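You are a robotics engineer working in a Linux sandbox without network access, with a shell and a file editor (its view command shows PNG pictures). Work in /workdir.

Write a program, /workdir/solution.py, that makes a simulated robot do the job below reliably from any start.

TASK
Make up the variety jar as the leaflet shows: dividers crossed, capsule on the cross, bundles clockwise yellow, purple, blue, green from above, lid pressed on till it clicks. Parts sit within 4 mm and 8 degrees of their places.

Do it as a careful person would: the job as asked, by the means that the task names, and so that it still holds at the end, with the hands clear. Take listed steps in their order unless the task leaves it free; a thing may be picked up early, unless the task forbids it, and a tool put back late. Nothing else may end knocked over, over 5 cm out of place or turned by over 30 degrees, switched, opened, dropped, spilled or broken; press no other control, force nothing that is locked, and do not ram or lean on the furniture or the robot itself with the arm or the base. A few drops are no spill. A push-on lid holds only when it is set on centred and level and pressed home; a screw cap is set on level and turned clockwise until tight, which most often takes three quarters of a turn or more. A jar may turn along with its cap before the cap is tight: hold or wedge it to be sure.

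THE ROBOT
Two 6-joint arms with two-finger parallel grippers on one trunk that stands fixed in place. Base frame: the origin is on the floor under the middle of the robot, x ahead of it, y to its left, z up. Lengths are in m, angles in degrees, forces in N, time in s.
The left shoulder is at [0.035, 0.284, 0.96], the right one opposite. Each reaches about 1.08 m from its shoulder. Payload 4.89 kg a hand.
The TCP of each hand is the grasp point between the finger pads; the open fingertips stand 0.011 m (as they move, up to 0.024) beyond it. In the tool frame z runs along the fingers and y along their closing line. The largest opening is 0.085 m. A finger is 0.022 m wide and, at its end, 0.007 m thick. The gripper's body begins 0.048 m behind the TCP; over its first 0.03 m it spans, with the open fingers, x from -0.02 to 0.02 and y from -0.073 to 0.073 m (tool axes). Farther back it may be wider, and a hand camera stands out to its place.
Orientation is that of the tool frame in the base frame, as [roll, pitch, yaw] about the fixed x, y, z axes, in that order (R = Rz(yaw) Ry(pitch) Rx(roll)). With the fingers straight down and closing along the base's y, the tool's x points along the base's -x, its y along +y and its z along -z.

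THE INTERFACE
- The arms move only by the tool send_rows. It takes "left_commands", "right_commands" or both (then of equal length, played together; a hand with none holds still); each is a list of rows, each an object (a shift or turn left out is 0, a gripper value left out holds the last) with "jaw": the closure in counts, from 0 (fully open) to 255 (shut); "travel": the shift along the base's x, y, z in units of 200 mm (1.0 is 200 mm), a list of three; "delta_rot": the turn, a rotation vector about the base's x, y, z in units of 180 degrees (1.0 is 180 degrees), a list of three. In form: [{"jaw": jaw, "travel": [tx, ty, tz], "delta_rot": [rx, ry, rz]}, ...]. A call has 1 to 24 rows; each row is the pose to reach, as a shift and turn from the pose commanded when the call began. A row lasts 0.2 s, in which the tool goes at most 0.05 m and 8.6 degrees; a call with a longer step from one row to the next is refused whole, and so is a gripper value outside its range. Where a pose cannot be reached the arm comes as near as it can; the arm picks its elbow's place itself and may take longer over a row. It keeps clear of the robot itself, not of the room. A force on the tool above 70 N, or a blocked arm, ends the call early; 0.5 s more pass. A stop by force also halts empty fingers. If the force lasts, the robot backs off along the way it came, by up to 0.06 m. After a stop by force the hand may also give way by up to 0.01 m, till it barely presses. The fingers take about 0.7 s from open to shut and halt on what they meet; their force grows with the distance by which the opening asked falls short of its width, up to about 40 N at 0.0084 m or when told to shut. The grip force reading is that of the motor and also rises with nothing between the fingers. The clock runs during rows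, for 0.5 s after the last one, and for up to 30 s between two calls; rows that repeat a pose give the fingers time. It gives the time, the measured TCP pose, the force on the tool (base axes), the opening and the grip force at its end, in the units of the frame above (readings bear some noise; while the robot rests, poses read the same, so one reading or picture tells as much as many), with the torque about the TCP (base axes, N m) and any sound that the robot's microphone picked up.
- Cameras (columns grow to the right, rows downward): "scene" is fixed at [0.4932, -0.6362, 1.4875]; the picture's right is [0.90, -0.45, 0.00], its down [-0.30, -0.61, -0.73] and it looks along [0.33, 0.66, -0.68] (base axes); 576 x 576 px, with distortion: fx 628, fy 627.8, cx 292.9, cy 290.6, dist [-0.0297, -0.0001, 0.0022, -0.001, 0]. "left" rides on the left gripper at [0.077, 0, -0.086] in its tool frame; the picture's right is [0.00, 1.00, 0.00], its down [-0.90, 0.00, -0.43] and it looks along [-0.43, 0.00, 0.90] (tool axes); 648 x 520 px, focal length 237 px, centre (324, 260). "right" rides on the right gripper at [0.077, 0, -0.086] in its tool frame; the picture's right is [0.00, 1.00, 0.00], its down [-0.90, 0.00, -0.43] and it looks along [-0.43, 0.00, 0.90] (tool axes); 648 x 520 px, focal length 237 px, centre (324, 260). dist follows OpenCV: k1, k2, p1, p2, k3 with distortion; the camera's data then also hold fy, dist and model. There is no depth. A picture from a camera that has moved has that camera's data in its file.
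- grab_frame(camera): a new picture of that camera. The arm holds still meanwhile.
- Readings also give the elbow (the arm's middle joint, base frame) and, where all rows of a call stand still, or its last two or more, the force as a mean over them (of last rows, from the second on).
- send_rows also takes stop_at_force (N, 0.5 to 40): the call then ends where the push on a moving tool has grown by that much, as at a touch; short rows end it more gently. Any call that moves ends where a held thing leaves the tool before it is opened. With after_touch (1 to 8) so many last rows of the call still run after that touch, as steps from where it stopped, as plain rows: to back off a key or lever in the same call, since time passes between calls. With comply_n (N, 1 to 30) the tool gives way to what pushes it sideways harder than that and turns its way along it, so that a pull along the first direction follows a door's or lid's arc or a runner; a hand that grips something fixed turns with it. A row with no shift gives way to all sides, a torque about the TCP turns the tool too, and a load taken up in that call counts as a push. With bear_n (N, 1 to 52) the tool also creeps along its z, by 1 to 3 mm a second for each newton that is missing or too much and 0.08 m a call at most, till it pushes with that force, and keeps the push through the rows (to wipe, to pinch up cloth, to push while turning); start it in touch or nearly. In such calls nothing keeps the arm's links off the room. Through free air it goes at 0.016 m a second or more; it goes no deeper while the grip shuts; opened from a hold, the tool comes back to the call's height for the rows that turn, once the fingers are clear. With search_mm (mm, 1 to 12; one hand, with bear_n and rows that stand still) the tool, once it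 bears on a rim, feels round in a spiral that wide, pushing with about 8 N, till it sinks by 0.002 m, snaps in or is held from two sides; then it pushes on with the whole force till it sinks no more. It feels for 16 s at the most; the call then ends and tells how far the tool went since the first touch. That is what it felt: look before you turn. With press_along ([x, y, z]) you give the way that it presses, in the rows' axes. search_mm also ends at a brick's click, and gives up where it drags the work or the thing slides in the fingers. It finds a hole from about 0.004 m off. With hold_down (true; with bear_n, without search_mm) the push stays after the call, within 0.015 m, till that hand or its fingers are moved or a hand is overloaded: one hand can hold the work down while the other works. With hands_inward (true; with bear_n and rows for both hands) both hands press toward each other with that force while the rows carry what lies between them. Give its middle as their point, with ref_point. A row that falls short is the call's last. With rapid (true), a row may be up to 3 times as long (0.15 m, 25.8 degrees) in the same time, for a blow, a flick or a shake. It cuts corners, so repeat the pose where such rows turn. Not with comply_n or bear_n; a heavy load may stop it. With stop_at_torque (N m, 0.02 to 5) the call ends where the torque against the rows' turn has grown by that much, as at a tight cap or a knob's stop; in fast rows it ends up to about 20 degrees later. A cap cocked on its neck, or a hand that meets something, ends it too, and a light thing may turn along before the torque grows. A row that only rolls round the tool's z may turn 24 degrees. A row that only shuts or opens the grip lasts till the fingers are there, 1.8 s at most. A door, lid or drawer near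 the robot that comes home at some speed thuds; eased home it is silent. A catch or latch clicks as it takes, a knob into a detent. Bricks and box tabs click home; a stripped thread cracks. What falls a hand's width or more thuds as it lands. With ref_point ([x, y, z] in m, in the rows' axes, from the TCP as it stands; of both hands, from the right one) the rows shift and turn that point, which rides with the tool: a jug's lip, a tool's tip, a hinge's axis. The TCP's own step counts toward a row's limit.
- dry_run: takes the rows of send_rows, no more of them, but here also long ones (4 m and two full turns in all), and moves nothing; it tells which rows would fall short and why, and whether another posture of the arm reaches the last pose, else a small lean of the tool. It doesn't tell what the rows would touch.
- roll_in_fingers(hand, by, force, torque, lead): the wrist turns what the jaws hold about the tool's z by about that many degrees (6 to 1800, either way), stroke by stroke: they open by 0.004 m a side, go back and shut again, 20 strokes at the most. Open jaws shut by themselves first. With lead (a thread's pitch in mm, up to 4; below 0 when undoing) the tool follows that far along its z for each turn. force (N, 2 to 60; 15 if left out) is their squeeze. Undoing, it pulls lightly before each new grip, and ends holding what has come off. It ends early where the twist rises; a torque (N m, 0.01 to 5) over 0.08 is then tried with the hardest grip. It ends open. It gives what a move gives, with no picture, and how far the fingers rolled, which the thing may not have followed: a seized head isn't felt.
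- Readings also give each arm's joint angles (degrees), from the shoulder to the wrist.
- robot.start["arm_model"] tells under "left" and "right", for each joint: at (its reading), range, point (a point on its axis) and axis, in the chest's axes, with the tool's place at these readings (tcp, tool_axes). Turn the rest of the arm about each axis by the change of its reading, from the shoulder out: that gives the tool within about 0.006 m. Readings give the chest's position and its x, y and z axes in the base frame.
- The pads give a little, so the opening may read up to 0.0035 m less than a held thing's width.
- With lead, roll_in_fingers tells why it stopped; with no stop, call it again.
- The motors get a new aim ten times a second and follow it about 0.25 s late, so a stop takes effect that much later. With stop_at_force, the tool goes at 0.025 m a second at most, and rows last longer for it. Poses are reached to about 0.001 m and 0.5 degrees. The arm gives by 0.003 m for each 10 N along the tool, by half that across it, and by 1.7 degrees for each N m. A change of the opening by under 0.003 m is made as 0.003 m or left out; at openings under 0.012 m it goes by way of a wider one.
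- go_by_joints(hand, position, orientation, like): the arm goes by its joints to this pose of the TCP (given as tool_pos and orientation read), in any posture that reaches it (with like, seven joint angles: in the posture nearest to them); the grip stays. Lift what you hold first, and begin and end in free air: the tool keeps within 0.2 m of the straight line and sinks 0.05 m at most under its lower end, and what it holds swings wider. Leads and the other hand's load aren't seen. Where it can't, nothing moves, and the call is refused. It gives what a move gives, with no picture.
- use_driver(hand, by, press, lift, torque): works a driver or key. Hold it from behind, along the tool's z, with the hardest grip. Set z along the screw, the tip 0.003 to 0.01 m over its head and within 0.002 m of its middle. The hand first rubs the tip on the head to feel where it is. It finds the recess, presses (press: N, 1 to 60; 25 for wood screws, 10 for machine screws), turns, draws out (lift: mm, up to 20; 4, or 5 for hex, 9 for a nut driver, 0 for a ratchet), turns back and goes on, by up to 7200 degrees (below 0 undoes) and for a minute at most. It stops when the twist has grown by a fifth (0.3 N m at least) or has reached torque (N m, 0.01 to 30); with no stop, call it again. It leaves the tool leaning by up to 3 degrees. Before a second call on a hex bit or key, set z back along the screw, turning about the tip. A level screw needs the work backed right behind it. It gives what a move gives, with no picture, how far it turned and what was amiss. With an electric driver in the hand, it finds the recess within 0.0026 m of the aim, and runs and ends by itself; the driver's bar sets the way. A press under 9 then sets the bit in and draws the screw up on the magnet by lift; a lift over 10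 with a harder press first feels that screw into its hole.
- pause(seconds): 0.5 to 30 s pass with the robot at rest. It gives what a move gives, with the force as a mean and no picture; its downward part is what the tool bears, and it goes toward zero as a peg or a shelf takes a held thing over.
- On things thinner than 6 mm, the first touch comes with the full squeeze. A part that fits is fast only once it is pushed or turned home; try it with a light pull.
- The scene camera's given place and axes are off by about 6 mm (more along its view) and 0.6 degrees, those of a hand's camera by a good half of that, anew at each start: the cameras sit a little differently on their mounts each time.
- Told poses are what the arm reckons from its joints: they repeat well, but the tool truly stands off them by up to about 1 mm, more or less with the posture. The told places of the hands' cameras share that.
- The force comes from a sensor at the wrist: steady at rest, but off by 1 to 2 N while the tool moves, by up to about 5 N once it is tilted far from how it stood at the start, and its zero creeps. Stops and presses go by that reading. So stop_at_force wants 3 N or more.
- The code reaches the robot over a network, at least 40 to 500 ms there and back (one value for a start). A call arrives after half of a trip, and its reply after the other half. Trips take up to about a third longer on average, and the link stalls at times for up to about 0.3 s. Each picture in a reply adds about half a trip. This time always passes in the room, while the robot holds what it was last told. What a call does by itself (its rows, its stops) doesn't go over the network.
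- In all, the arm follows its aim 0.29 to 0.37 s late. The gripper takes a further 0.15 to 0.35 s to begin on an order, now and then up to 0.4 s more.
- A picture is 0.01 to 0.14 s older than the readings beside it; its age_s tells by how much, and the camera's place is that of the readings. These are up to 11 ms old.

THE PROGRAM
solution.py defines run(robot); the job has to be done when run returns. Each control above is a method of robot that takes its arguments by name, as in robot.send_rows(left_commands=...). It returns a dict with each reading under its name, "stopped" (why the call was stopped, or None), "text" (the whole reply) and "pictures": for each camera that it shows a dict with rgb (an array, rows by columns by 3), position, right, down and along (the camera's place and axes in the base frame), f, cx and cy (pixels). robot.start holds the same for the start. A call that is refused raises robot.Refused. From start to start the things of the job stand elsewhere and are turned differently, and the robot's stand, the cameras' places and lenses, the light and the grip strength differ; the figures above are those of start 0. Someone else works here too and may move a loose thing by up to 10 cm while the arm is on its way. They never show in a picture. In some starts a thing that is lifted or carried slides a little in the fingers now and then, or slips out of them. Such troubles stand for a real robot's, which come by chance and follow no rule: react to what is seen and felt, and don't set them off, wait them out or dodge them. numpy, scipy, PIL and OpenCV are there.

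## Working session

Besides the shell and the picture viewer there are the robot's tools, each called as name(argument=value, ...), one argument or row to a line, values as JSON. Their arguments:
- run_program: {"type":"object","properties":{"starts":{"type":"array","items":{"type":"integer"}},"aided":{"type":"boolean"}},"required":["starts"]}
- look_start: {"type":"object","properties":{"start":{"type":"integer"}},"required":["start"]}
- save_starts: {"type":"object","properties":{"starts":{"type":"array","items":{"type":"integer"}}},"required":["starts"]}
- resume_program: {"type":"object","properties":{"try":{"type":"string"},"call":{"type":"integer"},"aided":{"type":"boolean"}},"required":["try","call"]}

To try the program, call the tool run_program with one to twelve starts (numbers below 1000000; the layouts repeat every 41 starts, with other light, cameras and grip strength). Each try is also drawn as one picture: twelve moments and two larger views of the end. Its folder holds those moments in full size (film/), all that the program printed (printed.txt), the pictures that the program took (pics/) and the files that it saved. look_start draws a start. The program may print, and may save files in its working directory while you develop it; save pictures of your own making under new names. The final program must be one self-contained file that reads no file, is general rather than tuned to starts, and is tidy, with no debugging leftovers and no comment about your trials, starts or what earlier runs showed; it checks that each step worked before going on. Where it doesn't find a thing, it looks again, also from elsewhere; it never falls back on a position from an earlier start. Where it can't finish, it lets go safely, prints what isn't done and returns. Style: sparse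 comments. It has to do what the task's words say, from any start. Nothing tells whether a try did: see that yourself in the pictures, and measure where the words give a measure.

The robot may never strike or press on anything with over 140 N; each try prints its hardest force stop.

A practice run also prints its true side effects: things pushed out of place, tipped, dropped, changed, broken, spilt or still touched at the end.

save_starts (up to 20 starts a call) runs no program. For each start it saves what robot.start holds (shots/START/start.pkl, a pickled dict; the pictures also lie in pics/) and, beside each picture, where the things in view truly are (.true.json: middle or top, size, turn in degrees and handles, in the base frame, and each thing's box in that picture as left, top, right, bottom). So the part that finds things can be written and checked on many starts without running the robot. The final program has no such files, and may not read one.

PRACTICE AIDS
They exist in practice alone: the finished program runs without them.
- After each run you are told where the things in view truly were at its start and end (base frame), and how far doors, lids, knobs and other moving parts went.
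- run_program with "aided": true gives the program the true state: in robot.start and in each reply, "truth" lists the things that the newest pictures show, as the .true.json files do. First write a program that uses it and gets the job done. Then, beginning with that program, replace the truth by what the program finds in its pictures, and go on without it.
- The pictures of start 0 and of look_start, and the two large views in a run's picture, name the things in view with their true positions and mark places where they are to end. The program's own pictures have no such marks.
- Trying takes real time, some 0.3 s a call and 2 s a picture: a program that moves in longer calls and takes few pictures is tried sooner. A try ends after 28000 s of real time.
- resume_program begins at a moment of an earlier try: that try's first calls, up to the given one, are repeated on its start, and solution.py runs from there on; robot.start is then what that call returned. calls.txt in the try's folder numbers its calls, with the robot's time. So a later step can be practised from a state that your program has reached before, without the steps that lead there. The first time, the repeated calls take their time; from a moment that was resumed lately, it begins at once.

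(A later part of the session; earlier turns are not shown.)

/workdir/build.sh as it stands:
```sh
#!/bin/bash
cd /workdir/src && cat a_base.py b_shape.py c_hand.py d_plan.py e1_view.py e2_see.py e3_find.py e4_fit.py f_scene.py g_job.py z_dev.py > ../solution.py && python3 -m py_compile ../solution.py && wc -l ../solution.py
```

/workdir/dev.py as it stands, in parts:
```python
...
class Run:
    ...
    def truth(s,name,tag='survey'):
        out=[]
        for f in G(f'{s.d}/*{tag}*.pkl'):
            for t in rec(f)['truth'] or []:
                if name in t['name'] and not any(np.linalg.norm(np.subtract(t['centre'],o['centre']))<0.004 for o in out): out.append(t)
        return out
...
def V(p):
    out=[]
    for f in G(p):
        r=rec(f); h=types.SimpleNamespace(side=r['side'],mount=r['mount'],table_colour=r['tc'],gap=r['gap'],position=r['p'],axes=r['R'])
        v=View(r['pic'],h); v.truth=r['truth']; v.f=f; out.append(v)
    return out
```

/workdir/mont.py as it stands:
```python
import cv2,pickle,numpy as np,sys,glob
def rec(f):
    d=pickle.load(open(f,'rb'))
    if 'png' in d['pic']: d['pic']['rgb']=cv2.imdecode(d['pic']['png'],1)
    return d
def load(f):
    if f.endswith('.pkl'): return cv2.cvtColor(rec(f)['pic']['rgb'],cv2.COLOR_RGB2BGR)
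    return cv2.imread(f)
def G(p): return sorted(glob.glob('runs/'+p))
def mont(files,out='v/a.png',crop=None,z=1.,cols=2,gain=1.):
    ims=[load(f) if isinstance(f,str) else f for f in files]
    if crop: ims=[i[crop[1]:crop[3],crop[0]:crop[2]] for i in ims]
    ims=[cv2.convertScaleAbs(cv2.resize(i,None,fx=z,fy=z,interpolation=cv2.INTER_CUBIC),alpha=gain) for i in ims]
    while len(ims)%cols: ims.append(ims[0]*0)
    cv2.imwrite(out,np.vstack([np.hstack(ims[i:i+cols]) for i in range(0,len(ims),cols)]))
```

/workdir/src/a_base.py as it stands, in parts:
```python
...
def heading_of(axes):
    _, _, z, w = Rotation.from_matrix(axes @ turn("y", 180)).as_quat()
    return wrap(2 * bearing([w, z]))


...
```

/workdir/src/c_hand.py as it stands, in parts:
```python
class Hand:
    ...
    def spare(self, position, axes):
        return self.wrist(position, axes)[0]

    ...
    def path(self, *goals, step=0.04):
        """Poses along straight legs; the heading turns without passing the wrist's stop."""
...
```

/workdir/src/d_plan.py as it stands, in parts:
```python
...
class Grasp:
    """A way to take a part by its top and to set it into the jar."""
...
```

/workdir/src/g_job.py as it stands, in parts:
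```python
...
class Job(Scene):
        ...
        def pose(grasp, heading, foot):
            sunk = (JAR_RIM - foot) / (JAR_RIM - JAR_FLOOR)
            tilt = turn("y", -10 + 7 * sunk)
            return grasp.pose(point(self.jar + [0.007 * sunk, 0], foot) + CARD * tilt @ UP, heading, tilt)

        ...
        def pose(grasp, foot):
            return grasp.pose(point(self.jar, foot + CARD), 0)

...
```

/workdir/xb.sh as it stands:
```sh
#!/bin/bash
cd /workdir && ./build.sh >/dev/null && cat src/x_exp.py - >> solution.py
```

run_program(
  starts=[0,2,3,4,5,6],
  aided=true,
)

```text
start 0: the program ran to its end; ended at 401 s after 232 calls; force stops 0; side effects: none; picture: runs/023_start0/film.png
truly, at the start (base frame, m): slotted divider middle [0.807, 0.26, 0.798], turned -68.0 degrees; slotted divider middle [0.862, 0.282, 0.798], turned -68.0 degrees; drying capsule middle [0.799, -0.052, 0.752], turned 126.0 degrees; small bundle middle [0.85, -0.297, 0.799], turned -73.0 degrees; small bundle middle [0.726, -0.267, 0.799], turned -61.0 degrees; small bundle middle [0.773, -0.344, 0.799], turned -49.0 degrees; small bundle middle [0.803, -0.22, 0.799], turned -37.0 degrees; knobbed copper lid middle [0.754, 0.448, 0.757], turned 8.0 degrees; variety jar middle [0.775, 0.03, 0.817], turned -90.0 degrees; bundle tray middle [0.788, -0.282, 0.748], turned -58.0 degrees
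truly, at the end (base frame, m): slotted divider middle [0.775, 0.03, 0.8], turned 89.0 degrees; slotted divider middle [0.775, 0.03, 0.8], turned -1.0 degrees; small bundle middle [0.753, 0.053, 0.805], turned -82.0 degrees; small bundle middle [0.754, 0.009, 0.805], turned -53.0 degrees; small bundle middle [0.797, 0.008, 0.805], turned -53.0 degrees; knobbed copper lid middle [0.776, 0.03, 0.894], turned 8.0 degrees
mesh 4; peck 0 ahead -0.2 slide 1 sunk 10.5; lid [0. 0.] 10 0.1 [ 0.1 -0.4 -0.7]; lid at [ 0.809  0.266 -0.298] 0.27;

start 2: the program ran to its end; ended at 358 s after 209 calls; force stops 0; side effects: none; picture: runs/023_start2/film.png
truly, at the start (base frame, m): slotted divider middle [0.825, 0.289, 0.798], turned -114.0 degrees; slotted divider middle [0.88, 0.265, 0.798], turned -114.0 degrees; drying capsule middle [0.907, 0.021, 0.752], turned 67.0 degrees; small bundle middle [0.838, -0.222, 0.799], turned -79.0 degrees; small bundle middle [0.718, -0.181, 0.799], turned -67.0 degrees; small bundle middle [0.758, -0.262, 0.799], turned -55.0 degrees; small bundle middle [0.798, -0.141, 0.799], turned -43.0 degrees; knobbed copper lid middle [0.686, 0.18, 0.757], turned 73.0 degrees; bundle tray middle [0.778, -0.201, 0.748], turned -64.0 degrees; variety jar middle [0.775, 0.03, 0.817], turned -90.0 degrees
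truly, at the end (base frame, m): slotted divider middle [0.775, 0.03, 0.8], turned -90.0 degrees; slotted divider middle [0.775, 0.03, 0.8], turned -180.0 degrees; small bundle middle [0.752, 0.053, 0.805], turned -79.0 degrees; small bundle middle [0.753, 0.009, 0.805], turned -66.0 degrees; small bundle middle [0.796, 0.009, 0.805], turned -59.0 degrees; knobbed copper lid middle [0.775, 0.03, 0.894], turned 73.0 degrees
mesh 4; peck 0 ahead 0.0 slide 2 sunk 11.3; lid [0. 0.] 10 1.0 [-0.2  0.4 -0.1]; lid at [ 0.053  0.574 -0.714] 0.27;

start 3: the program ran to its end; ended at 455 s after 223 calls; force stops 0; side effects: none; picture: runs/023_start3/film.png
truly, at the start (base frame, m): slotted divider middle [0.69, 0.347, 0.798], turned -120.0 degrees; slotted divider middle [0.742, 0.317, 0.798], turned -120.0 degrees; drying capsule middle [0.922, -0.037, 0.752], turned -6.0 degrees; small bundle middle [0.932, -0.347, 0.799], turned -95.0 degrees; small bundle middle [0.828, -0.273, 0.799], turned -83.0 degrees; small bundle middle [0.843, -0.362, 0.799], turned -71.0 degrees; small bundle middle [0.917, -0.258, 0.799], turned -59.0 degrees; knobbed copper lid middle [0.914, 0.413, 0.757], turned 89.0 degrees; divider stand middle [0.716, 0.332, 0.755], turned -120.0 degrees; variety jar middle [0.775, 0.03, 0.817], turned -90.0 degrees
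truly, at the end (base frame, m): slotted divider middle [0.774, 0.03, 0.8], turned -92.0 degrees; slotted divider middle [0.774, 0.03, 0.8], turned 178.0 degrees; small bundle middle [0.753, 0.054, 0.805], turned -101.0 degrees; small bundle middle [0.752, 0.01, 0.805], turned -77.0 degrees; small bundle middle [0.797, 0.008, 0.805], turned -76.0 degrees; knobbed copper lid middle [0.774, 0.03, 0.894], turned 84.0 degrees
mesh 4; peck 0 ahead 0.0 slide 1 sunk 10.6; lid no [0. 0.] -2.3 [-0.1 -0.3 -0.1]; lid no [-1.5  0. ] -6.5 [-0.2 -0.2 -0.3]; lid [ 0.  -1.5] 12 -12.8 [-0.2 -0.6 -2.2]; lid at [-2.057 -0.738 -0.265] 0.20;

start 4: the program ran to its end; ended at 410 s after 213 calls; force stops 0; side effects: none; picture: runs/023_start4/film.png
truly, at the start (base frame, m): slotted divider middle [0.794, 0.17, 0.798], turned -72.0 degrees; slotted divider middle [0.851, 0.189, 0.798], turned -72.0 degrees; drying capsule middle [0.676, -0.069, 0.752], turned 3.0 degrees; small bundle middle [0.949, -0.352, 0.799], turned -112.0 degrees; small bundle middle [0.871, -0.252, 0.799], turned -100.0 degrees; small bundle middle [0.859, -0.341, 0.799], turned -88.0 degrees; small bundle middle [0.96, -0.263, 0.799], turned -76.0 degrees; knobbed copper lid middle [0.864, 0.528, 0.757], turned 128.0 degrees; variety jar middle [0.775, 0.03, 0.817], turned -90.0 degrees
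truly, at the end (base frame, m): slotted divider middle [0.776, 0.029, 0.8], turned 90.0 degrees; slotted divider middle [0.776, 0.029, 0.8], turned 0.0 degrees; small bundle middle [0.755, 0.051, 0.805], turned -112.0 degrees; small bundle middle [0.754, 0.007, 0.805], turned -104.0 degrees; small bundle middle [0.798, 0.007, 0.805], turned -88.0 degrees; knobbed copper lid middle [0.776, 0.029, 0.894], turned 128.0 degrees
mesh 4; peck 0 ahead 0.1 slide 1 sunk 10.3; lid [0. 0.] 10 0.3 [ 0.4  0.1 -0.4]; lid at [ 0.328  0.473 -0.625] 0.31;

start 5: the program ran to its end; ended at 426 s after 222 calls; force stops 0; side effects: none; picture: runs/023_start5/film.png
truly, at the start (base frame, m): slotted divider middle [0.696, 0.285, 0.798], turned -86.0 degrees; slotted divider middle [0.756, 0.289, 0.798], turned -86.0 degrees; drying capsule middle [0.724, 0.158, 0.752], turned 40.0 degrees; small bundle middle [0.808, -0.409, 0.799], turned -104.0 degrees; small bundle middle [0.716, -0.321, 0.799], turned -92.0 degrees; small bundle middle [0.718, -0.411, 0.799], turned -80.0 degrees; small bundle middle [0.806, -0.319, 0.799], turned -68.0 degrees; knobbed copper lid middle [0.705, 0.542, 0.757], turned 148.0 degrees; bundle tray middle [0.762, -0.365, 0.748], turned -89.0 degrees; variety jar middle [0.775, 0.03, 0.817], turned -90.0 degrees; divider stand middle [0.726, 0.287, 0.755], turned -86.0 degrees
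truly, at the end (base frame, m): slotted divider middle [0.776, 0.03, 0.8], turned 90.0 degrees; slotted divider middle [0.777, 0.03, 0.8], turned -1.0 degrees; small bundle middle [0.753, 0.052, 0.805], turned -99.0 degrees; small bundle middle [0.754, 0.008, 0.805], turned -93.0 degrees; small bundle middle [0.798, 0.007, 0.805], turned -77.0 degrees; knobbed copper lid middle [0.777, 0.031, 0.894], turned 144.0 degrees
mesh 4; peck 0 ahead 0.2 slide 1 sunk 9.9; lid: it has moved
lid [0. 0.] 10 0.1 [ 0.3  0.4 -2.5]; lid at [ 0.174  0.627 -0.394] 0.22;

start 6: the program ran to its end; ended at 458 s after 218 calls; force stops 0; side effects: none; picture: runs/023_start6/film.png
truly, at the start (base frame, m): slotted divider middle [0.68, 0.395, 0.798], turned -77.0 degrees; slotted divider middle [0.738, 0.409, 0.798], turned -77.0 degrees; drying capsule middle [0.856, 0.176, 0.752], turned -79.0 degrees; small bundle middle [0.8, -0.221, 0.799], turned -140.0 degrees; small bundle middle [0.778, -0.096, 0.799], turned -128.0 degrees; small bundle middle [0.726, -0.17, 0.799], turned -116.0 degrees; small bundle middle [0.851, -0.147, 0.799], turned -104.0 degrees; knobbed copper lid middle [0.707, 0.574, 0.757], turned 168.0 degrees; bundle tray middle [0.789, -0.159, 0.748], turned -125.0 degrees; divider stand middle [0.709, 0.402, 0.755], turned -77.0 degrees; variety jar middle [0.775, 0.13, 0.817], turned -90.0 degrees
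truly, at the end (base frame, m): slotted divider middle [0.777, 0.129, 0.8], turned 90.0 degrees; slotted divider middle [0.777, 0.129, 0.8], turned -2.0 degrees; small bundle middle [0.755, 0.152, 0.805], turned -113.0 degrees; small bundle middle [0.754, 0.107, 0.805], turned -121.0 degrees; small bundle middle [0.798, 0.106, 0.805], turned -117.0 degrees; knobbed copper lid middle [0.777, 0.13, 0.894], turned 168.0 degrees; divider stand middle [0.704, 0.401, 0.755], turned -77.0 degrees
mesh 4; peck 0 ahead 0.0 slide 1 sunk 9.4; lid [0. 0.] 12 0.1 [-0.2  0.  -0.6]; lid at [ 0.058  0.086 -0.653] 0.35;
```

run_program(
  starts=[7,8,9,10,11,12,13,14,15,16,17,18],
  aided=true,
)

```text
start 7: the program crashed; ended at 187 s after 103 calls; force stops 0; side effects: gj card1 is still touched; picture: runs/024_start7/film.png
truly, at the start (base frame, m): slotted divider middle [0.644, 0.191, 0.798], turned -81.0 degrees; slotted divider middle [0.703, 0.201, 0.798], turned -81.0 degrees; drying capsule middle [0.822, 0.018, 0.752], turned 58.0 degrees; small bundle middle [0.758, -0.349, 0.799], turned -137.0 degrees; small bundle middle [0.73, -0.225, 0.799], turned -125.0 degrees; small bundle middle [0.682, -0.301, 0.799], turned -113.0 degrees; small bundle middle [0.806, -0.273, 0.799], turned -101.0 degrees; knobbed copper lid middle [0.936, 0.346, 0.757], turned 93.0 degrees; bundle tray middle [0.744, -0.287, 0.748], turned -122.0 degrees; variety jar middle [0.775, -0.07, 0.817], turned -90.0 degrees; divider stand middle [0.674, 0.196, 0.755], turned -81.0 degrees
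truly, at the end (base frame, m): slotted divider middle [0.771, -0.07, 0.799], turned 90.0 degrees; slotted divider middle [0.772, -0.069, 0.899], turned 45.0 degrees; drying capsule middle [0.822, 0.018, 0.752], turned 58.0 degrees; small bundle middle [0.758, -0.349, 0.799], turned -137.0 degrees; small bundle middle [0.73, -0.225, 0.799], turned -125.0 degrees; small bundle middle [0.682, -0.301, 0.799], turned -113.0 degrees; small bundle middle [0.806, -0.273, 0.799], turned -101.0 degrees; knobbed copper lid middle [0.936, 0.346, 0.757], turned 93.0 degrees; variety jar middle [0.775, -0.07, 0.817], turned -90.0 degrees; bundle tray middle [0.744, -0.287, 0.748], turned -122.0 degrees; leaflet middle [1.058, 0.008, 0.873], turned -86.0 degrees; divider stand middle [0.678, 0.179, 0.755], turned -35.0 degrees
slot-down divider: the fingers missed it
slot-down divider: the fingers missed it
Traceback (most recent call last):
  File "solution.py", line 1218, in run
    Job(robot).run()
    ~~~~~~~~~~~~~~^^
  File "solution.py", line 1211, in run
    self.place(name, step)
    ~~~~~~~~~~^^^^^^^^^^^^
  File "solution.py", line 1192, in place
    if not self.in_place(name, step()):
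                               ~~~~^^
  File "solution.py", line 1007, in second_divider
    hand.follow([(point(goal + [x, 0, 0], hand.position[2] + 0.0002), axes) for x in back + [0.001, 0.003]])
    ~~~~~~~~~~~^^^^^^^^^^^^^^^^^^^^^^^^^^^^^^^^^^^^^^^^^^^^^^^^^^^^^^^^^^^^^^^^^^^^^^^^^^^^^^^^^^^^^^^^^^^^^
  File "solution.py", line 183, in follow
    reply = self.robot.send_rows(**{self.side + "_commands": rows}, **options)
Refused: row 1 steps farther than a row can; nothing moved

start 8: the program ran to its end; ended at 361 s after 213 calls; force stops 0; side effects: none; picture: runs/024_start8/film.png
truly, at the start (base frame, m): slotted divider middle [0.774, 0.302, 0.798], turned -88.0 degrees; slotted divider middle [0.834, 0.305, 0.798], turned -88.0 degrees; drying capsule middle [0.702, -0.038, 0.752], turned -155.0 degrees; small bundle middle [0.75, -0.27, 0.799], turned -98.0 degrees; small bundle middle [0.651, -0.191, 0.799], turned -86.0 degrees; small bundle middle [0.661, -0.28, 0.799], turned -74.0 degrees; small bundle middle [0.74, -0.18, 0.799], turned -62.0 degrees; knobbed copper lid middle [0.668, 0.331, 0.757], turned 90.0 degrees; bundle tray middle [0.701, -0.23, 0.748], turned -83.0 degrees; variety jar middle [0.775, 0.08, 0.817], turned -90.0 degrees; divider stand middle [0.804, 0.304, 0.755], turned -88.0 degrees
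truly, at the end (base frame, m): slotted divider middle [0.775, 0.08, 0.8], turned 90.0 degrees; slotted divider middle [0.775, 0.08, 0.8], turned 0.0 degrees; small bundle middle [0.752, 0.102, 0.805], turned -73.0 degrees; small bundle middle [0.753, 0.058, 0.805], turned -75.0 degrees; small bundle middle [0.797, 0.057, 0.805], turned -44.0 degrees; small bundle middle [0.798, 0.103, 0.805], turned -35.0 degrees; knobbed copper lid middle [0.776, 0.081, 0.894], turned 90.0 degrees
mesh 4; peck 0 ahead 0.1 slide 2 sunk 11.1; lid [0. 0.] 10 0.1 [-0.5 -0.1 -1.3]; lid at [-0.106  0.502 -0.158] 0.37;

start 9: the program ran to its end; ended at 517 s after 276 calls; force stops 0; side effects: none; picture: runs/024_start9/film.png
truly, at the start (base frame, m): slotted divider middle [0.905, 0.154, 0.798], turned -79.0 degrees; slotted divider middle [0.964, 0.165, 0.798], turned -79.0 degrees; drying capsule middle [0.819, 0.252, 0.752], turned 138.0 degrees; small bundle middle [0.95, -0.41, 0.799], turned -97.0 degrees; small bundle middle [0.849, -0.334, 0.799], turned -85.0 degrees; small bundle middle [0.861, -0.423, 0.799], turned -73.0 degrees; small bundle middle [0.938, -0.321, 0.799], turned -61.0 degrees; knobbed copper lid middle [0.967, 0.442, 0.757], turned -169.0 degrees; divider stand middle [0.934, 0.159, 0.755], turned -79.0 degrees; variety jar middle [0.875, -0.02, 0.817], turned -90.0 degrees; bundle tray middle [0.899, -0.372, 0.748], turned -82.0 degrees
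truly, at the end (base frame, m): slotted divider middle [0.892, 0.088, 0.771], turned 155.0 degrees; slotted divider middle [0.874, -0.026, 0.8], turned 1.0 degrees; drying capsule middle [0.819, 0.252, 0.752], turned 138.0 degrees; small bundle middle [0.95, -0.41, 0.799], turned -97.0 degrees; small bundle middle [0.849, -0.334, 0.799], turned -85.0 degrees; small bundle middle [0.861, -0.423, 0.799], turned -73.0 degrees; small bundle middle [0.938, -0.321, 0.799], turned -61.0 degrees; knobbed copper lid middle [0.967, 0.442, 0.757], turned -169.0 degrees
mesh [0.791 0.789 0.777 0.776 0.776 0.776 0.776 0.776 0.776 0.776 0.776 0.776
 0.776 0.776 0.776 0.776]; slot-down divider: the slots do not mesh
   ! left stopped in row 3 (left hand): the held thing left the tool; the commanded pose is now the measured one [0.956 0.164 0.892] 0.0 t 262.1
slot-down divider: it slipped out of the fingers
mesh [0.776 0.775 0.776 0.775 0.775 0.775 0.776 0.776 0.776 0.776 0.776 0.776
 0.776 0.776 0.776 0.776]; slot-down divider: the slots do not mesh
mesh 1; slot-down divider: it does not show in its place
slot-down divider: it was not found
Stopped (gave up). Not done: slot-down divider, capsule, purple, blue, green, yellow, lid

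start 10: the program ran to its end; ended at 402 s after 225 calls; force stops 0; side effects: none; picture: runs/024_start10/film.png
truly, at the start (base frame, m): slotted divider middle [0.839, 0.229, 0.798], turned -88.0 degrees; slotted divider middle [0.899, 0.231, 0.798], turned -88.0 degrees; drying capsule middle [0.669, 0.161, 0.752], turned -50.0 degrees; small bundle middle [0.804, -0.206, 0.799], turned -84.0 degrees; small bundle middle [0.687, -0.155, 0.799], turned -72.0 degrees; small bundle middle [0.72, -0.239, 0.799], turned -60.0 degrees; small bundle middle [0.771, -0.123, 0.799], turned -48.0 degrees; knobbed copper lid middle [0.695, 0.426, 0.757], turned -132.0 degrees; variety jar middle [0.775, 0.08, 0.817], turned -90.0 degrees; divider stand middle [0.869, 0.23, 0.755], turned -88.0 degrees; bundle tray middle [0.746, -0.181, 0.748], turned -69.0 degrees
truly, at the end (base frame, m): slotted divider middle [0.777, 0.079, 0.8], turned 89.0 degrees; slotted divider middle [0.777, 0.079, 0.8], turned -1.0 degrees; small bundle middle [0.754, 0.102, 0.805], turned -48.0 degrees; small bundle middle [0.753, 0.057, 0.805], turned -74.0 degrees; small bundle middle [0.798, 0.056, 0.805], turned -35.0 degrees; small bundle middle [0.799, 0.1, 0.805], turned -49.0 degrees; knobbed copper lid middle [0.777, 0.079, 0.894], turned -132.0 degrees
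mesh 5; peck 1 ahead 0.3 slide 1 sunk 10.9; lid [0. 0.] 12 0.2 [ 0.5 -0.6  0. ]; lid at [0.402 0.201 0.359] 0.36;

start 11: the program ran to its end; ended at 168 s after 95 calls; force stops 0; side effects: none; picture: runs/024_start11/film.png
truly, at the start (base frame, m): slotted divider middle [0.812, 0.202, 0.798], turned -78.0 degrees; slotted divider middle [0.87, 0.214, 0.798], turned -78.0 degrees; drying capsule middle [0.88, -0.022, 0.752], turned 135.0 degrees; small bundle middle [0.773, -0.306, 0.799], turned -101.0 degrees; small bundle middle [0.677, -0.222, 0.799], turned -89.0 degrees; small bundle middle [0.683, -0.312, 0.799], turned -77.0 degrees; small bundle middle [0.767, -0.216, 0.799], turned -65.0 degrees; knobbed copper lid middle [0.761, 0.369, 0.757], turned 121.0 degrees; bundle tray middle [0.725, -0.264, 0.748], turned -86.0 degrees
truly, at the end (base frame, m): slotted divider middle [0.776, -0.02, 0.8], turned 90.0 degrees; slotted divider middle [0.776, -0.02, 0.8], turned 0.0 degrees; drying capsule middle [0.88, -0.022, 0.752], turned 135.0 degrees; small bundle middle [0.773, -0.306, 0.799], turned -101.0 degrees; small bundle middle [0.677, -0.222, 0.799], turned -89.0 degrees; small bundle middle [0.683, -0.312, 0.799], turned -77.0 degrees; small bundle middle [0.767, -0.216, 0.799], turned -65.0 degrees; knobbed copper lid middle [0.761, 0.369, 0.757], turned 121.0 degrees
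mesh 3; capsule: no grasp reaches it
capsule: no grasp reaches it
capsule: no grasp reaches it
capsule: no grasp reaches it
capsule: no grasp reaches it
capsule: no grasp reaches it
Stopped (gave up). Not done: capsule, purple, blue, green, yellow, lid

start 12: the program ran to its end; ended at 365 s after 208 calls; force stops 0; side effects: none; picture: runs/024_start12/film.png
truly, at the start (base frame, m): slotted divider middle [0.8, 0.306, 0.798], turned -109.0 degrees; slotted divider middle [0.857, 0.287, 0.798], turned -109.0 degrees; drying capsule middle [0.625, -0.041, 0.752], turned 65.0 degrees; small bundle middle [0.931, -0.342, 0.799], turned -102.0 degrees; small bundle middle [0.837, -0.257, 0.799], turned -90.0 degrees; small bundle middle [0.841, -0.347, 0.799], turned -78.0 degrees; small bundle middle [0.927, -0.252, 0.799], turned -66.0 degrees; knobbed copper lid middle [0.871, 0.468, 0.757], turned 141.0 degrees; bundle tray middle [0.884, -0.3, 0.748], turned -87.0 degrees; variety jar middle [0.775, 0.03, 0.817], turned -90.0 degrees
truly, at the end (base frame, m): slotted divider middle [0.776, 0.03, 0.8], turned -90.0 degrees; slotted divider middle [0.776, 0.03, 0.8], turned 180.0 degrees; small bundle middle [0.755, 0.052, 0.805], turned -102.0 degrees; small bundle middle [0.753, 0.008, 0.805], turned -90.0 degrees; small bundle middle [0.799, 0.008, 0.805], turned -80.0 degrees; knobbed copper lid middle [0.777, 0.03, 0.894], turned 141.0 degrees
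mesh 4; peck 0 ahead 0.6 slide 3 sunk 10.5; lid [0. 0.] 10 0.6 [ 0.4  0.2 -0.5]; lid at [ 0.231  0.217 -0.532] 0.14;

start 13: the program ran to its end; ended at 564 s after 363 calls; force stops 0; side effects: none; picture: runs/024_start13/film.png
truly, at the start (base frame, m): slotted divider middle [0.652, 0.091, 0.798], turned -83.0 degrees; slotted divider middle [0.711, 0.098, 0.798], turned -83.0 degrees; drying capsule middle [0.904, -0.182, 0.752], turned -94.0 degrees; small bundle middle [0.83, -0.452, 0.799], turned -99.0 degrees; small bundle middle [0.732, -0.372, 0.799], turned -87.0 degrees; small bundle middle [0.741, -0.461, 0.799], turned -75.0 degrees; small bundle middle [0.821, -0.363, 0.799], turned -63.0 degrees; knobbed copper lid middle [0.944, 0.347, 0.757], turned -96.0 degrees; divider stand middle [0.681, 0.094, 0.755], turned -83.0 degrees; variety jar middle [0.775, -0.07, 0.817], turned -90.0 degrees; bundle tray middle [0.781, -0.412, 0.748], turned -84.0 degrees
truly, at the end (base frame, m): slotted divider middle [0.777, -0.069, 0.8], turned 90.0 degrees; slotted divider middle [0.777, -0.069, 0.8], turned 0.0 degrees; small bundle middle [0.754, -0.047, 0.805], turned -104.0 degrees; small bundle middle [0.754, -0.092, 0.805], turned -86.0 degrees; small bundle middle [0.799, -0.092, 0.805], turned -81.0 degrees; knobbed copper lid middle [0.776, -0.07, 0.894], turned -96.0 degrees
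mesh 5; capsule: it does not slip onto the cross
peck 0 ahead -0.3 slide 3 sunk 11.3; lid [0. 0.] 10 0.5 [ 0.1  0.4 -0.5]; lid at [-0.594 -0.05   0.618] 0.18;

start 14: the program ran to its end; ended at 699 s after 390 calls; force stops 0; side effects: none; picture: runs/024_start14/film.png
truly, at the start (base frame, m): slotted divider middle [0.825, 0.218, 0.798], turned -114.0 degrees; slotted divider middle [0.88, 0.194, 0.798], turned -114.0 degrees; drying capsule middle [0.735, 0.057, 0.752], turned 149.0 degrees; small bundle middle [0.796, -0.379, 0.799], turned -119.0 degrees; small bundle middle [0.731, -0.27, 0.799], turned -107.0 degrees; small bundle middle [0.709, -0.357, 0.799], turned -95.0 degrees; small bundle middle [0.818, -0.292, 0.799], turned -83.0 degrees; knobbed copper lid middle [0.804, 0.395, 0.757], turned -125.0 degrees; bundle tray middle [0.764, -0.325, 0.748], turned -104.0 degrees; divider stand middle [0.852, 0.206, 0.755], turned -114.0 degrees; variety jar middle [0.825, -0.02, 0.817], turned -90.0 degrees
truly, at the end (base frame, m): slotted divider middle [0.825, -0.02, 0.799], turned -90.0 degrees; slotted divider middle [0.861, 0.204, 0.798], turned -114.0 degrees; drying capsule middle [0.735, 0.057, 0.752], turned 149.0 degrees; small bundle middle [0.796, -0.379, 0.799], turned -119.0 degrees; small bundle middle [0.731, -0.27, 0.799], turned -107.0 degrees; small bundle middle [0.709, -0.357, 0.799], turned -95.0 degrees; small bundle middle [0.818, -0.292, 0.799], turned -83.0 degrees; knobbed copper lid middle [0.804, 0.395, 0.757], turned -125.0 degrees
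mesh [0.79  0.79  0.788 0.786 0.776 0.776 0.776 0.776 0.776 0.776 0.776 0.776
 0.776 0.776 0.776 0.776]; slot-down divider: the slots do not mesh
mesh [0.798 0.799 0.798 0.799 0.799 0.799 0.799 0.798 0.799 0.799 0.8   0.8
 0.799 0.794 0.788 0.781]; slot-down divider: the slots do not mesh
mesh [0.79  0.789 0.786 0.778 0.776 0.776 0.776 0.776 0.776 0.776 0.776 0.776
 0.776 0.776 0.776 0.776]; slot-down divider: the slots do not mesh
mesh [0.799 0.799 0.799 0.799 0.799 0.799 0.799 0.8   0.8   0.8   0.8   0.8
 0.8   0.801 0.801 0.801]; slot-down divider: the slots do not mesh
mesh [0.799 0.799 0.799 0.799 0.799 0.799 0.799 0.799 0.792 0.791 0.789 0.783
 0.782 0.777 0.776 0.776]; slot-down divider: the slots do not mesh
mesh [0.8   0.8   0.8   0.8   0.8   0.8   0.8   0.8   0.801 0.8   0.8   0.8
 0.8   0.8   0.8   0.8  ]; slot-down divider: the slots do not mesh
Stopped (gave up). Not done: slot-down divider, capsule, purple, blue, green, yellow, lid

start 15: the program ran to its end; ended at 525 s after 265 calls; force stops 0; side effects: none; picture: runs/024_start15/film.png
truly, at the start (base frame, m): slotted divider middle [0.861, 0.347, 0.798], turned -107.0 degrees; slotted divider middle [0.918, 0.33, 0.798], turned -107.0 degrees; drying capsule middle [0.79, 0.291, 0.752], turned -118.0 degrees; small bundle middle [0.859, -0.254, 0.799], turned -108.0 degrees; small bundle middle [0.773, -0.159, 0.799], turned -96.0 degrees; small bundle middle [0.769, -0.249, 0.799], turned -84.0 degrees; small bundle middle [0.863, -0.164, 0.799], turned -72.0 degrees; knobbed copper lid middle [0.827, 0.658, 0.757], turned 15.0 degrees; variety jar middle [0.775, 0.13, 0.817], turned -90.0 degrees
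truly, at the end (base frame, m): slotted divider middle [0.778, 0.128, 0.8], turned -93.0 degrees; slotted divider middle [0.778, 0.128, 0.8], turned 176.0 degrees; drying capsule middle [0.778, 0.128, 0.854], turned -93.0 degrees; small bundle middle [0.757, 0.152, 0.805], turned -75.0 degrees; small bundle middle [0.754, 0.107, 0.805], turned -70.0 degrees; small bundle middle [0.798, 0.104, 0.805], turned -63.0 degrees; small bundle middle [0.8, 0.152, 0.805], turned -69.0 degrees; knobbed copper lid middle [0.777, 0.129, 0.894], turned 15.0 degrees
mesh 5; peck 7 ahead -0.4 slide 1 sunk 10.3; lid [0. 0.] 10 0.0 [ 0.1  0.1 -1.5]; lid at [ 0.225 -0.206 -0.331] 0.28;

start 16: the program ran to its end; ended at 361 s after 212 calls; force stops 0; side effects: none; picture: runs/024_start16/film.png
truly, at the start (base frame, m): slotted divider middle [0.719, 0.214, 0.798], turned -68.0 degrees; slotted divider middle [0.775, 0.236, 0.798], turned -68.0 degrees; drying capsule middle [0.711, 0.066, 0.752], turned 142.0 degrees; small bundle middle [0.829, -0.332, 0.799], turned -102.0 degrees; small bundle middle [0.735, -0.247, 0.799], turned -90.0 degrees; small bundle middle [0.739, -0.337, 0.799], turned -78.0 degrees; small bundle middle [0.825, -0.243, 0.799], turned -66.0 degrees; knobbed copper lid middle [0.775, 0.549, 0.757], turned -171.0 degrees; divider stand middle [0.747, 0.225, 0.755], turned -68.0 degrees; variety jar middle [0.825, 0.08, 0.817], turned -90.0 degrees; bundle tray middle [0.782, -0.29, 0.748], turned -87.0 degrees
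truly, at the end (base frame, m): slotted divider middle [0.826, 0.081, 0.8], turned 89.0 degrees; slotted divider middle [0.825, 0.081, 0.8], turned -1.0 degrees; small bundle middle [0.804, 0.103, 0.805], turned -86.0 degrees; small bundle middle [0.803, 0.059, 0.805], turned -105.0 degrees; small bundle middle [0.848, 0.058, 0.805], turned -50.0 degrees; knobbed copper lid middle [0.826, 0.081, 0.894], turned -171.0 degrees
mesh 4; peck 0 ahead 0.0 slide 2 sunk 11.2; lid [0. 0.] 12 -0.7 [ 0.   0.2 -1.8]; lid at [-0.599 -0.104  0.434] 0.18;

start 17: the program ran to its end; ended at 407 s after 228 calls; force stops 0; side effects: none; picture: runs/024_start17/film.png
truly, at the start (base frame, m): slotted divider middle [0.778, 0.075, 0.798], turned -92.0 degrees; slotted divider middle [0.837, 0.073, 0.798], turned -92.0 degrees; drying capsule middle [0.787, 0.348, 0.752], turned -66.0 degrees; small bundle middle [0.842, -0.439, 0.799], turned -102.0 degrees; small bundle middle [0.748, -0.354, 0.799], turned -90.0 degrees; small bundle middle [0.752, -0.444, 0.799], turned -78.0 degrees; small bundle middle [0.838, -0.349, 0.799], turned -66.0 degrees; knobbed copper lid middle [0.674, 0.243, 0.757], turned 177.0 degrees; bundle tray middle [0.795, -0.396, 0.748], turned -87.0 degrees; divider stand middle [0.807, 0.074, 0.755], turned -92.0 degrees
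truly, at the end (base frame, m): slotted divider middle [0.775, -0.069, 0.8], turned -90.0 degrees; slotted divider middle [0.775, -0.069, 0.8], turned -180.0 degrees; small bundle middle [0.752, -0.048, 0.805], turned -101.0 degrees; small bundle middle [0.753, -0.092, 0.805], turned -104.0 degrees; small bundle middle [0.798, -0.092, 0.805], turned -79.0 degrees; small bundle middle [0.796, -0.045, 0.805], turned -68.0 degrees; knobbed copper lid middle [0.776, -0.07, 0.894], turned 177.0 degrees
mesh 4; peck 0 ahead 0.1 slide 3 sunk 10.9; lid [0. 0.] 10 0.1 [-0.5  0.4 -0.5]; lid at [ 0.104 -0.296  0.942] 0.33;

start 18: the program ran to its end; ended at 372 s after 214 calls; force stops 0; side effects: none; picture: runs/024_start18/film.png
truly, at the start (base frame, m): slotted divider middle [0.832, 0.222, 0.798], turned -52.0 degrees; slotted divider middle [0.879, 0.258, 0.798], turned -52.0 degrees; drying capsule middle [0.689, 0.141, 0.752], turned 50.0 degrees; small bundle middle [0.869, -0.319, 0.799], turned -105.0 degrees; small bundle middle [0.778, -0.23, 0.799], turned -93.0 degrees; small bundle middle [0.779, -0.32, 0.799], turned -81.0 degrees; small bundle middle [0.868, -0.229, 0.799], turned -69.0 degrees; knobbed copper lid middle [0.903, 0.538, 0.757], turned -112.0 degrees; bundle tray middle [0.824, -0.275, 0.748], turned -90.0 degrees
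truly, at the end (base frame, m): slotted divider middle [0.825, 0.079, 0.8], turned 89.0 degrees; slotted divider middle [0.825, 0.079, 0.8], turned -1.0 degrees; small bundle middle [0.802, 0.102, 0.805], turned -83.0 degrees; small bundle middle [0.802, 0.057, 0.805], turned -93.0 degrees; small bundle middle [0.846, 0.055, 0.805], turned -46.0 degrees; small bundle middle [0.848, 0.101, 0.805], turned -39.0 degrees; knobbed copper lid middle [0.825, 0.079, 0.894], turned -112.0 degrees
mesh 3; peck 1 ahead 0.0 slide 1 sunk 10.2; lid [0. 0.] 10 0.4 [-0.4 -0.1  0.1]; lid at [-0.19  -0.237  0.254] 0.20;
```

```bash
cd /workdir && ls runs/024_start7/*.pkl | xargs -n1 basename | tr '\n' ' '; echo; sed -n 45,80p runs/024_start7/calls.txt | cut -c1-200; python3 - <<'EOF'
from dev import *
vs=V('024_start7/*slot-down*')+V('024_start7/*_stand*')
vs.sort(key=lambda v:v.f)
for v in vs:
    print(v.f.split('/')[-1],v.tool*1000,round(heading_of(v.tool_axes)),v.gap,[(t['name'][:9],np.array(t['centre'])*1000,t.get('yaw_deg',t.get('turn'))) for t in v.truth if 'divider' in t['name']])
print(vs[0].truth[0])
mont([v.f for v in vs if 'slot-down' in v.f][:9],cols=3,crop=(124,60,524,440))
EOF
```

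```text
001_left_survey.pkl 002_left_survey.pkl 003_right_survey.pkl 004_right_survey.pkl 005_right_cal.pkl 006_right_cal.pkl 007_right_cal.pkl 008_right_cal.pkl 009_right_cal.pkl 010_left_cal.pkl 011_left_cal.pkl 012_left_cal.pkl 013_left_cal.pkl 014_left_cal.pkl 015_left_stand.pkl 016_left_stand.pkl 017_left_stand.pkl 018_left_inside.pkl 019_left_stand.pkl 020_left_pre_slot-up.pkl 021_left_pre_slot-up.pkl 022_left_grip_slot-up.pkl 023_left_over.pkl 024_left_inside.pkl 025_right_inside.pkl 026_right_stand.pkl 027_right_pre_slot-down.pkl 028_right_pre_slot-down.pkl 029_right_inside.pkl 030_right_stand.pkl 031_right_pre_slot-down.pkl 032_right_pre_slot-down.pkl 033_right_inside.pkl 034_right_stand.pkl 035_right_pre_slot-down.pkl 036_right_pre_slot-down.pkl 037_right_grip_slot-down.pkl 038_right_over.pkl 
45 81.7 s grab_frame
46 83.8 s send_rows
47 85.2 s send_rows
48 85.3 s grab_frame
49 86.9 s send_rows
50 91.7 s send_rows
51 93.7 s send_rows
52 93.9 s grab_frame
53 95.0 s send_rows
54 97.4 s send_rows
55 103.1 s send_rows
56 104.5 s send_rows
57 106.7 s send_rows
58 108.2 s send_rows
59 110.1 s send_rows
60 110.3 s grab_frame
61 117.3 s send_rows
62 121.1 s send_rows
63 121.3 s grab_frame
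64 124.0 s send_rows
65 124.2 s grab_frame
66 127.0 s send_rows
67 127.2 s grab_frame
68 131.6 s send_rows
69 131.8 s grab_frame
70 133.8 s send_rows
71 134.8 s send_rows
72 136.6 s send_rows
73 139.7 s send_rows
74 139.9 s grab_frame
75 142.5 s send_rows
76 142.7 s grab_frame
77 145.4 s send_rows
78 145.6 s grab_frame
79 149.9 s send_rows
80 150.1 s grab_frame
015_left_stand.pkl [719.2 216.2 944.6] 0 0.0852 [('slotted d', array([644., 191., 798.]), None), ('slotted d', array([703., 201., 798.]), None), ('divider s', array([674., 196., 755.]), None)]
016_left_stand.pkl [688.7 216.4 943.6] 0 0.0852 [('slotted d', array([644., 191., 798.]), None), ('slotted d', array([703., 201., 798.]), None), ('divider s', array([674., 196., 755.]), None)]
017_left_stand.pkl [779.  215.7 943.6] 0 0.0852 [('slotted d', array([644., 191., 798.]), None), ('slotted d', array([703., 201., 798.]), None), ('divider s', array([674., 196., 755.]), None)]
019_left_stand.pkl [689.9 198.3 943.6] 9 0.0852 [('slotted d', array([644., 191., 798.]), None), ('slotted d', array([703., 201., 798.]), None), ('divider s', array([674., 196., 755.]), None)]
026_right_stand.pkl [753.8 197.8 965.1] 9 0.0852 [('slotted d', array([771., -69., 799.]), None), ('slotted d', array([697., 200., 798.]), None), ('divider s', array([671., 196., 755.]), None)]
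027_right_pre_slot-down.pkl [727.3 194.6 962.7] -25 0.0303 [('slotted d', array([771., -69., 799.]), None), ('slotted d', array([697., 200., 798.]), None), ('divider s', array([671., 196., 755.]), None)]
028_right_pre_slot-down.pkl [694.3 200.6 884.6] -25 0.0303 [('slotted d', array([771., -69., 799.]), None), ('slotted d', array([697., 200., 798.]), None), ('divider s', array([671., 196., 755.]), None)]
030_right_stand.pkl [747.6 201.  964.6] 10 0.0852 [('slotted d', array([771., -69., 799.]), None), ('slotted d', array([697., 200., 798.]), None), ('divider s', array([671., 196., 755.]), None)]
031_right_pre_slot-down.pkl [721.1 197.3 962. ] -28 0.03 [('slotted d', array([771., -69., 799.]), None), ('slotted d', array([697., 200., 798.]), None), ('divider s', array([671., 196., 755.]), None)]
032_right_pre_slot-down.pkl [694.4 200.8 884.8] -28 0.03 [('slotted d', array([771., -69., 799.]), None), ('slotted d', array([697., 200., 798.]), None), ('divider s', array([671., 196., 755.]), None)]
034_right_stand.pkl [748.2 201.3 964.6] 10 0.0852 [('slotted d', array([771., -69., 799.]), None), ('slotted d', array([697., 200., 798.]), None), ('divider s', array([671., 196., 755.]), None)]
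035_right_pre_slot-down.pkl [716.2 195.9 961.6] -35 0.0303 [('slotted d', array([771., -69., 799.]), None), ('slotted d', array([697., 200., 798.]), None), ('divider s', array([671., 196., 755.]), None)]
036_right_pre_slot-down.pkl [694.6 201.2 884.5] -35 0.0303 [('slotted d', array([771., -69., 799.]), None), ('slotted d', array([697., 200., 798.]), None), ('divider s', array([671., 196., 755.]), None)]
037_right_grip_slot-down.pkl [694.6 201.  858.2] -35 0.0021 [('slotted d', array([771., -69., 799.]), None), ('slotted d', array([694., 202., 799.]), None), ('divider s', array([678., 178., 755.]), None)]
{'name': 'slotted divider', 'centre': [0.644, 0.191, 0.798], 'size': [0.101, 0.002, 0.101], 'yaw': -81.0, 'tilt': 2, 'foot_top_z': [0.748, 0.849]}
```

View /workdir/v/a.png

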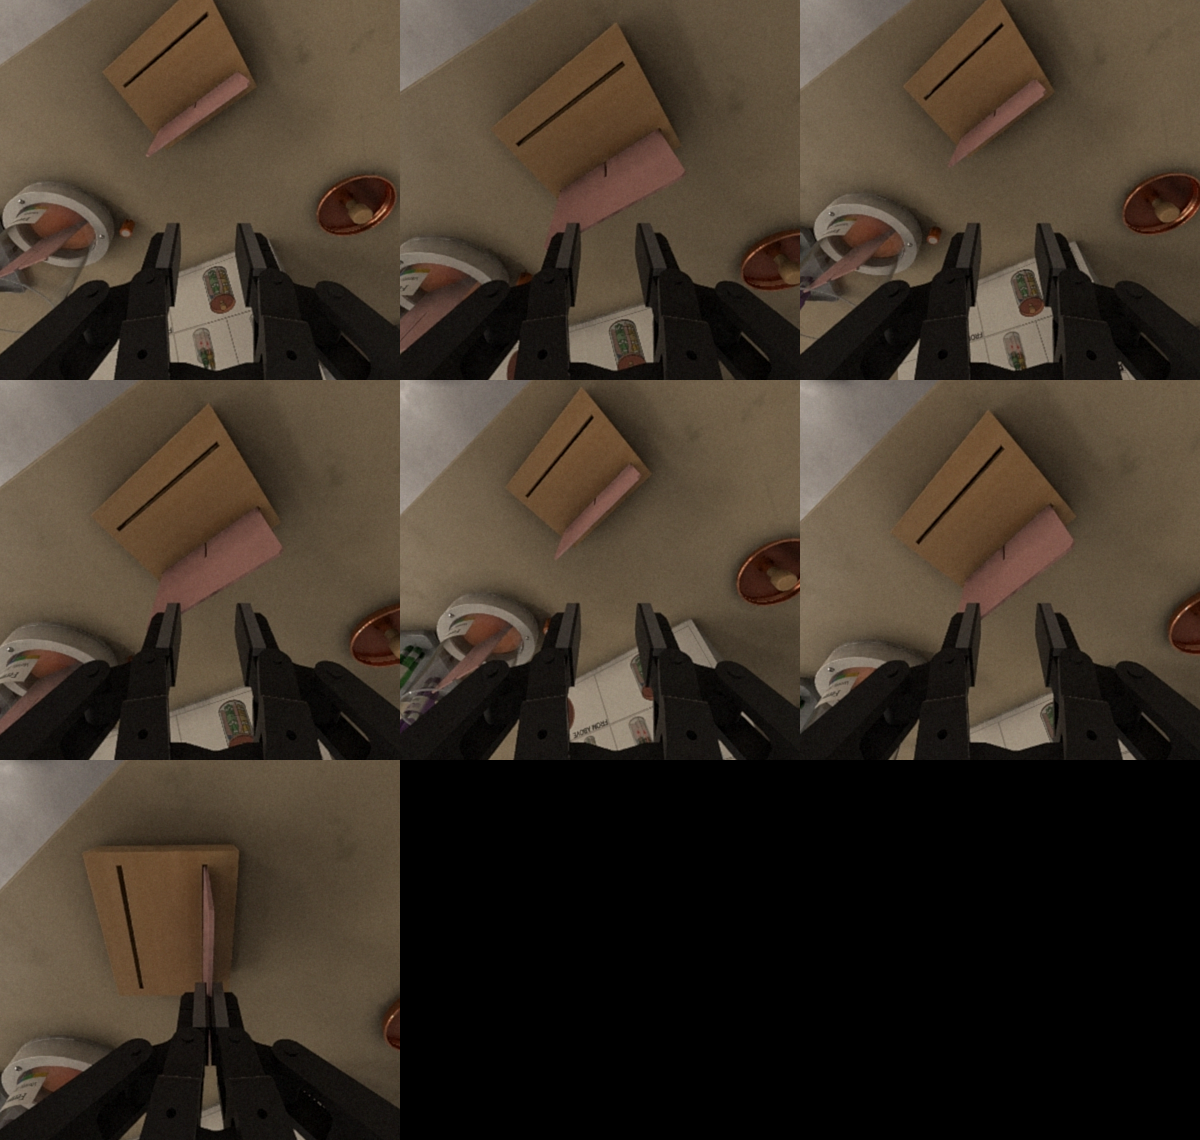

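```bash
cd /workdir && cat src/x_exp.py; ./xb.sh <<'EOF'
def run(robot):
    h=Hand(robot,'right')
    print(h.position, heading_of(h.axes), robot.start['right_joint angles'])
    print([(j['at'],j['range']) if isinstance(j,dict) else j for j in robot.start['arm_model']['right'].get('joints',[])], robot.start['arm_model']['right'].get('range'))
    for lean in (0,10,20,30):
      for hd in (-81,99):
        g=Grasp(h,0,lean,0,0.015,0.002)
        p,R=g.pose(np.array([.697,.2,.849+.045]),hd)
        poses=h.path((p,R))
        poses=poses[len(poses)//3::max(1,len(poses)//3)][:2]+[poses[-1]]
        rows=[{"travel": ((p - h.aim) / 0.2).tolist(),"delta_rot": (Rotation.from_matrix(r @ h.aim_axes.T).as_rotvec() / np.pi).tolist()} for p, r in poses]
        o=robot.dry_run(right_commands=rows)
        print(lean,hd,round(h.spare(p,R),3),{k:v for k,v in o.items() if k not in('pictures',)})
EOF
```

```text
def mk(robot, side):
    if "arm_model" not in robot.start:
        robot.start["arm_model"] = {"left": {"point": [[0.06, 0.42, 0]]}, "right": {"point": [[0.06, -0.42, 0]]}}
    return Hand(robot, side)
def tr(robot, cam="left", names=("slotted", "stand")):
    T = robot.grab_frame(camera=cam)["truth"]
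    return [(t["name"][-4:], np.round(np.array(t["centre"]) * 1000).astype(int).tolist(), t["tilt"], t["yaw"]) for t in T if any(n in t["name"] for n in names)]
```

resume_program(
  try="024_start7",
  call=65,
  aided=true,
)

```text
start 7: the program ran to its end; ended at 126 s after 8 calls; force stops 0; side effects: none; picture: runs/025_start7/film.png
truly, at the start (base frame, m): slotted divider middle [0.644, 0.191, 0.798], turned -81.0 degrees; slotted divider middle [0.703, 0.201, 0.798], turned -81.0 degrees; drying capsule middle [0.822, 0.018, 0.752], turned 58.0 degrees; small bundle middle [0.758, -0.349, 0.799], turned -137.0 degrees; small bundle middle [0.73, -0.225, 0.799], turned -125.0 degrees; small bundle middle [0.682, -0.301, 0.799], turned -113.0 degrees; small bundle middle [0.806, -0.273, 0.799], turned -101.0 degrees; knobbed copper lid middle [0.936, 0.346, 0.757], turned 93.0 degrees; bundle tray middle [0.744, -0.287, 0.748], turned -122.0 degrees; variety jar middle [0.775, -0.07, 0.817], turned -90.0 degrees; divider stand middle [0.674, 0.196, 0.755], turned -81.0 degrees
truly, at the end (base frame, m): slotted divider middle [0.771, -0.069, 0.799], turned 90.0 degrees; slotted divider middle [0.697, 0.2, 0.798], turned -81.0 degrees; drying capsule middle [0.822, 0.018, 0.752], turned 58.0 degrees; small bundle middle [0.758, -0.349, 0.799], turned -137.0 degrees; small bundle middle [0.73, -0.225, 0.799], turned -125.0 degrees; small bundle middle [0.682, -0.301, 0.799], turned -113.0 degrees; small bundle middle [0.806, -0.273, 0.799], turned -101.0 degrees; knobbed copper lid middle [0.936, 0.346, 0.757], turned 93.0 degrees; divider stand middle [0.671, 0.196, 0.755], turned -81.0 degrees; variety jar middle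 [0.775, -0.069, 0.817], turned -90.0 degrees; leaflet middle [1.058, 0.008, 0.873], turned -86.0 degrees
': [0.038, 0.038, 0.11], 'yaw': -113.0, 'tilt': 0, 'foot_top_z': [0.744, 0.854]}, {'name': 'small bundle', 'centre': [0.806, -0.273, 0.799], 'size': [0.038, 0.038, 0.11], 'yaw': -101.0, 'tilt': 0, 'foot_top_z': [0.744, 0.854]}, {'name': 'knobbed copper lid', 'centre': [0.936, 0.346, 0.757], 'size': [0.111, 0.111, 0.034], 'yaw': 93.0, 'tilt': 0, 'foot_top_z': [0.74, 0.774]}, {'name': 'divider stand', 'centre': [0.671, 0.196, 0.755], 'size': [0.12, 0.1, 0.03], 'yaw': -81.0, 'tilt': 0, 'foot_top_z': [0.74, 0.77]}, {'name': 'variety jar', 'centre': [0.775, -0.069, 0.817], 'size': [0.109, 0.109, 0.142], 'yaw': -90.0, 'tilt': 0, 'foot_top_z': [0.746, 0.888]}, {'name': 'leaflet', 'centre': [1.058, 0.008, 0.873], 'size': [0.42, 0.193, 0.265], 'yaw': -86.0, 'tilt': 0, 'foot_top_z': [0.74, 1.005]}]}
30 99 0.095 {'stopped': None, 'text': 'every row is in reach', 'every row is in reach': '', 'truth': [{'name': 'slotted divider', 'centre': [0.771, -0.069, 0.799], 'size': [0.101, 0.002, 0.101], 'yaw': 90.0, 'tilt': 13, 'foot_top_z': [0.75, 0.849]}, {'name': 'slotted divider', 'centre': [0.697, 0.2, 0.798], 'size': [0.101, 0.002, 0.101], 'yaw': -81.0, 'tilt': 178, 'foot_top_z': [0.748, 0.849]}, {'name': 'drying capsule', 'centre': [0.822, 0.018, 0.752], 'size': [0.018, 0.018, 0.024], 'yaw': 58.0, 'tilt': 0, 'foot_top_z': [0.74, 0.764]}, {'name': 'small bundle', 'centre': [0.758, -0.349, 0.799], 'size': [0.038, 0.038, 0.11], 'yaw': -137.0, 'tilt': 0, 'foot_top_z': [0.744, 0.854]}, {'name': 'small bundle', 'centre': [0.73, -0.225, 0.799], 'size': [0.038, 0.038, 0.11], 'yaw': -125.0, 'tilt': 0, 'foot_top_z': [0.744, 0.854]}, {'name': 'small bundle', 'centre': [0.682, -0.301, 0.799], 'size':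 [0.038, 0.038, 0.11], 'yaw': -113.0, 'tilt': 0, 'foot_top_z': [0.744, 0.854]}, {'name': 'small bundle', 'centre': [0.806, -0.273, 0.799], 'size': [0.038, 0.038, 0.11], 'yaw': -101.0, 'tilt': 0, 'foot_top_z': [0.744, 0.854]}, {'name': 'knobbed copper lid', 'centre': [0.936, 0.346, 0.757], 'size': [0.111, 0.111, 0.034], 'yaw': 93.0, 'tilt': 0, 'foot_top_z': [0.74, 0.774]}, {'name': 'divider stand', 'centre': [0.671, 0.196, 0.755], 'size': [0.12, 0.1, 0.03], 'yaw': -81.0, 'tilt': 0, 'foot_top_z': [0.74, 0.77]}, {'name': 'variety jar', 'centre': [0.775, -0.069, 0.817], 'size': [0.109, 0.109, 0.142], 'yaw': -90.0, 'tilt': 0, 'foot_top_z': [0.746, 0.888]}, {'name': 'leaflet', 'centre': [1.058, 0.008, 0.873], 'size': [0.42, 0.193, 0.265], 'yaw': -86.0, 'tilt': 0, 'foot_top_z': [0.74, 1.005]}]}
```

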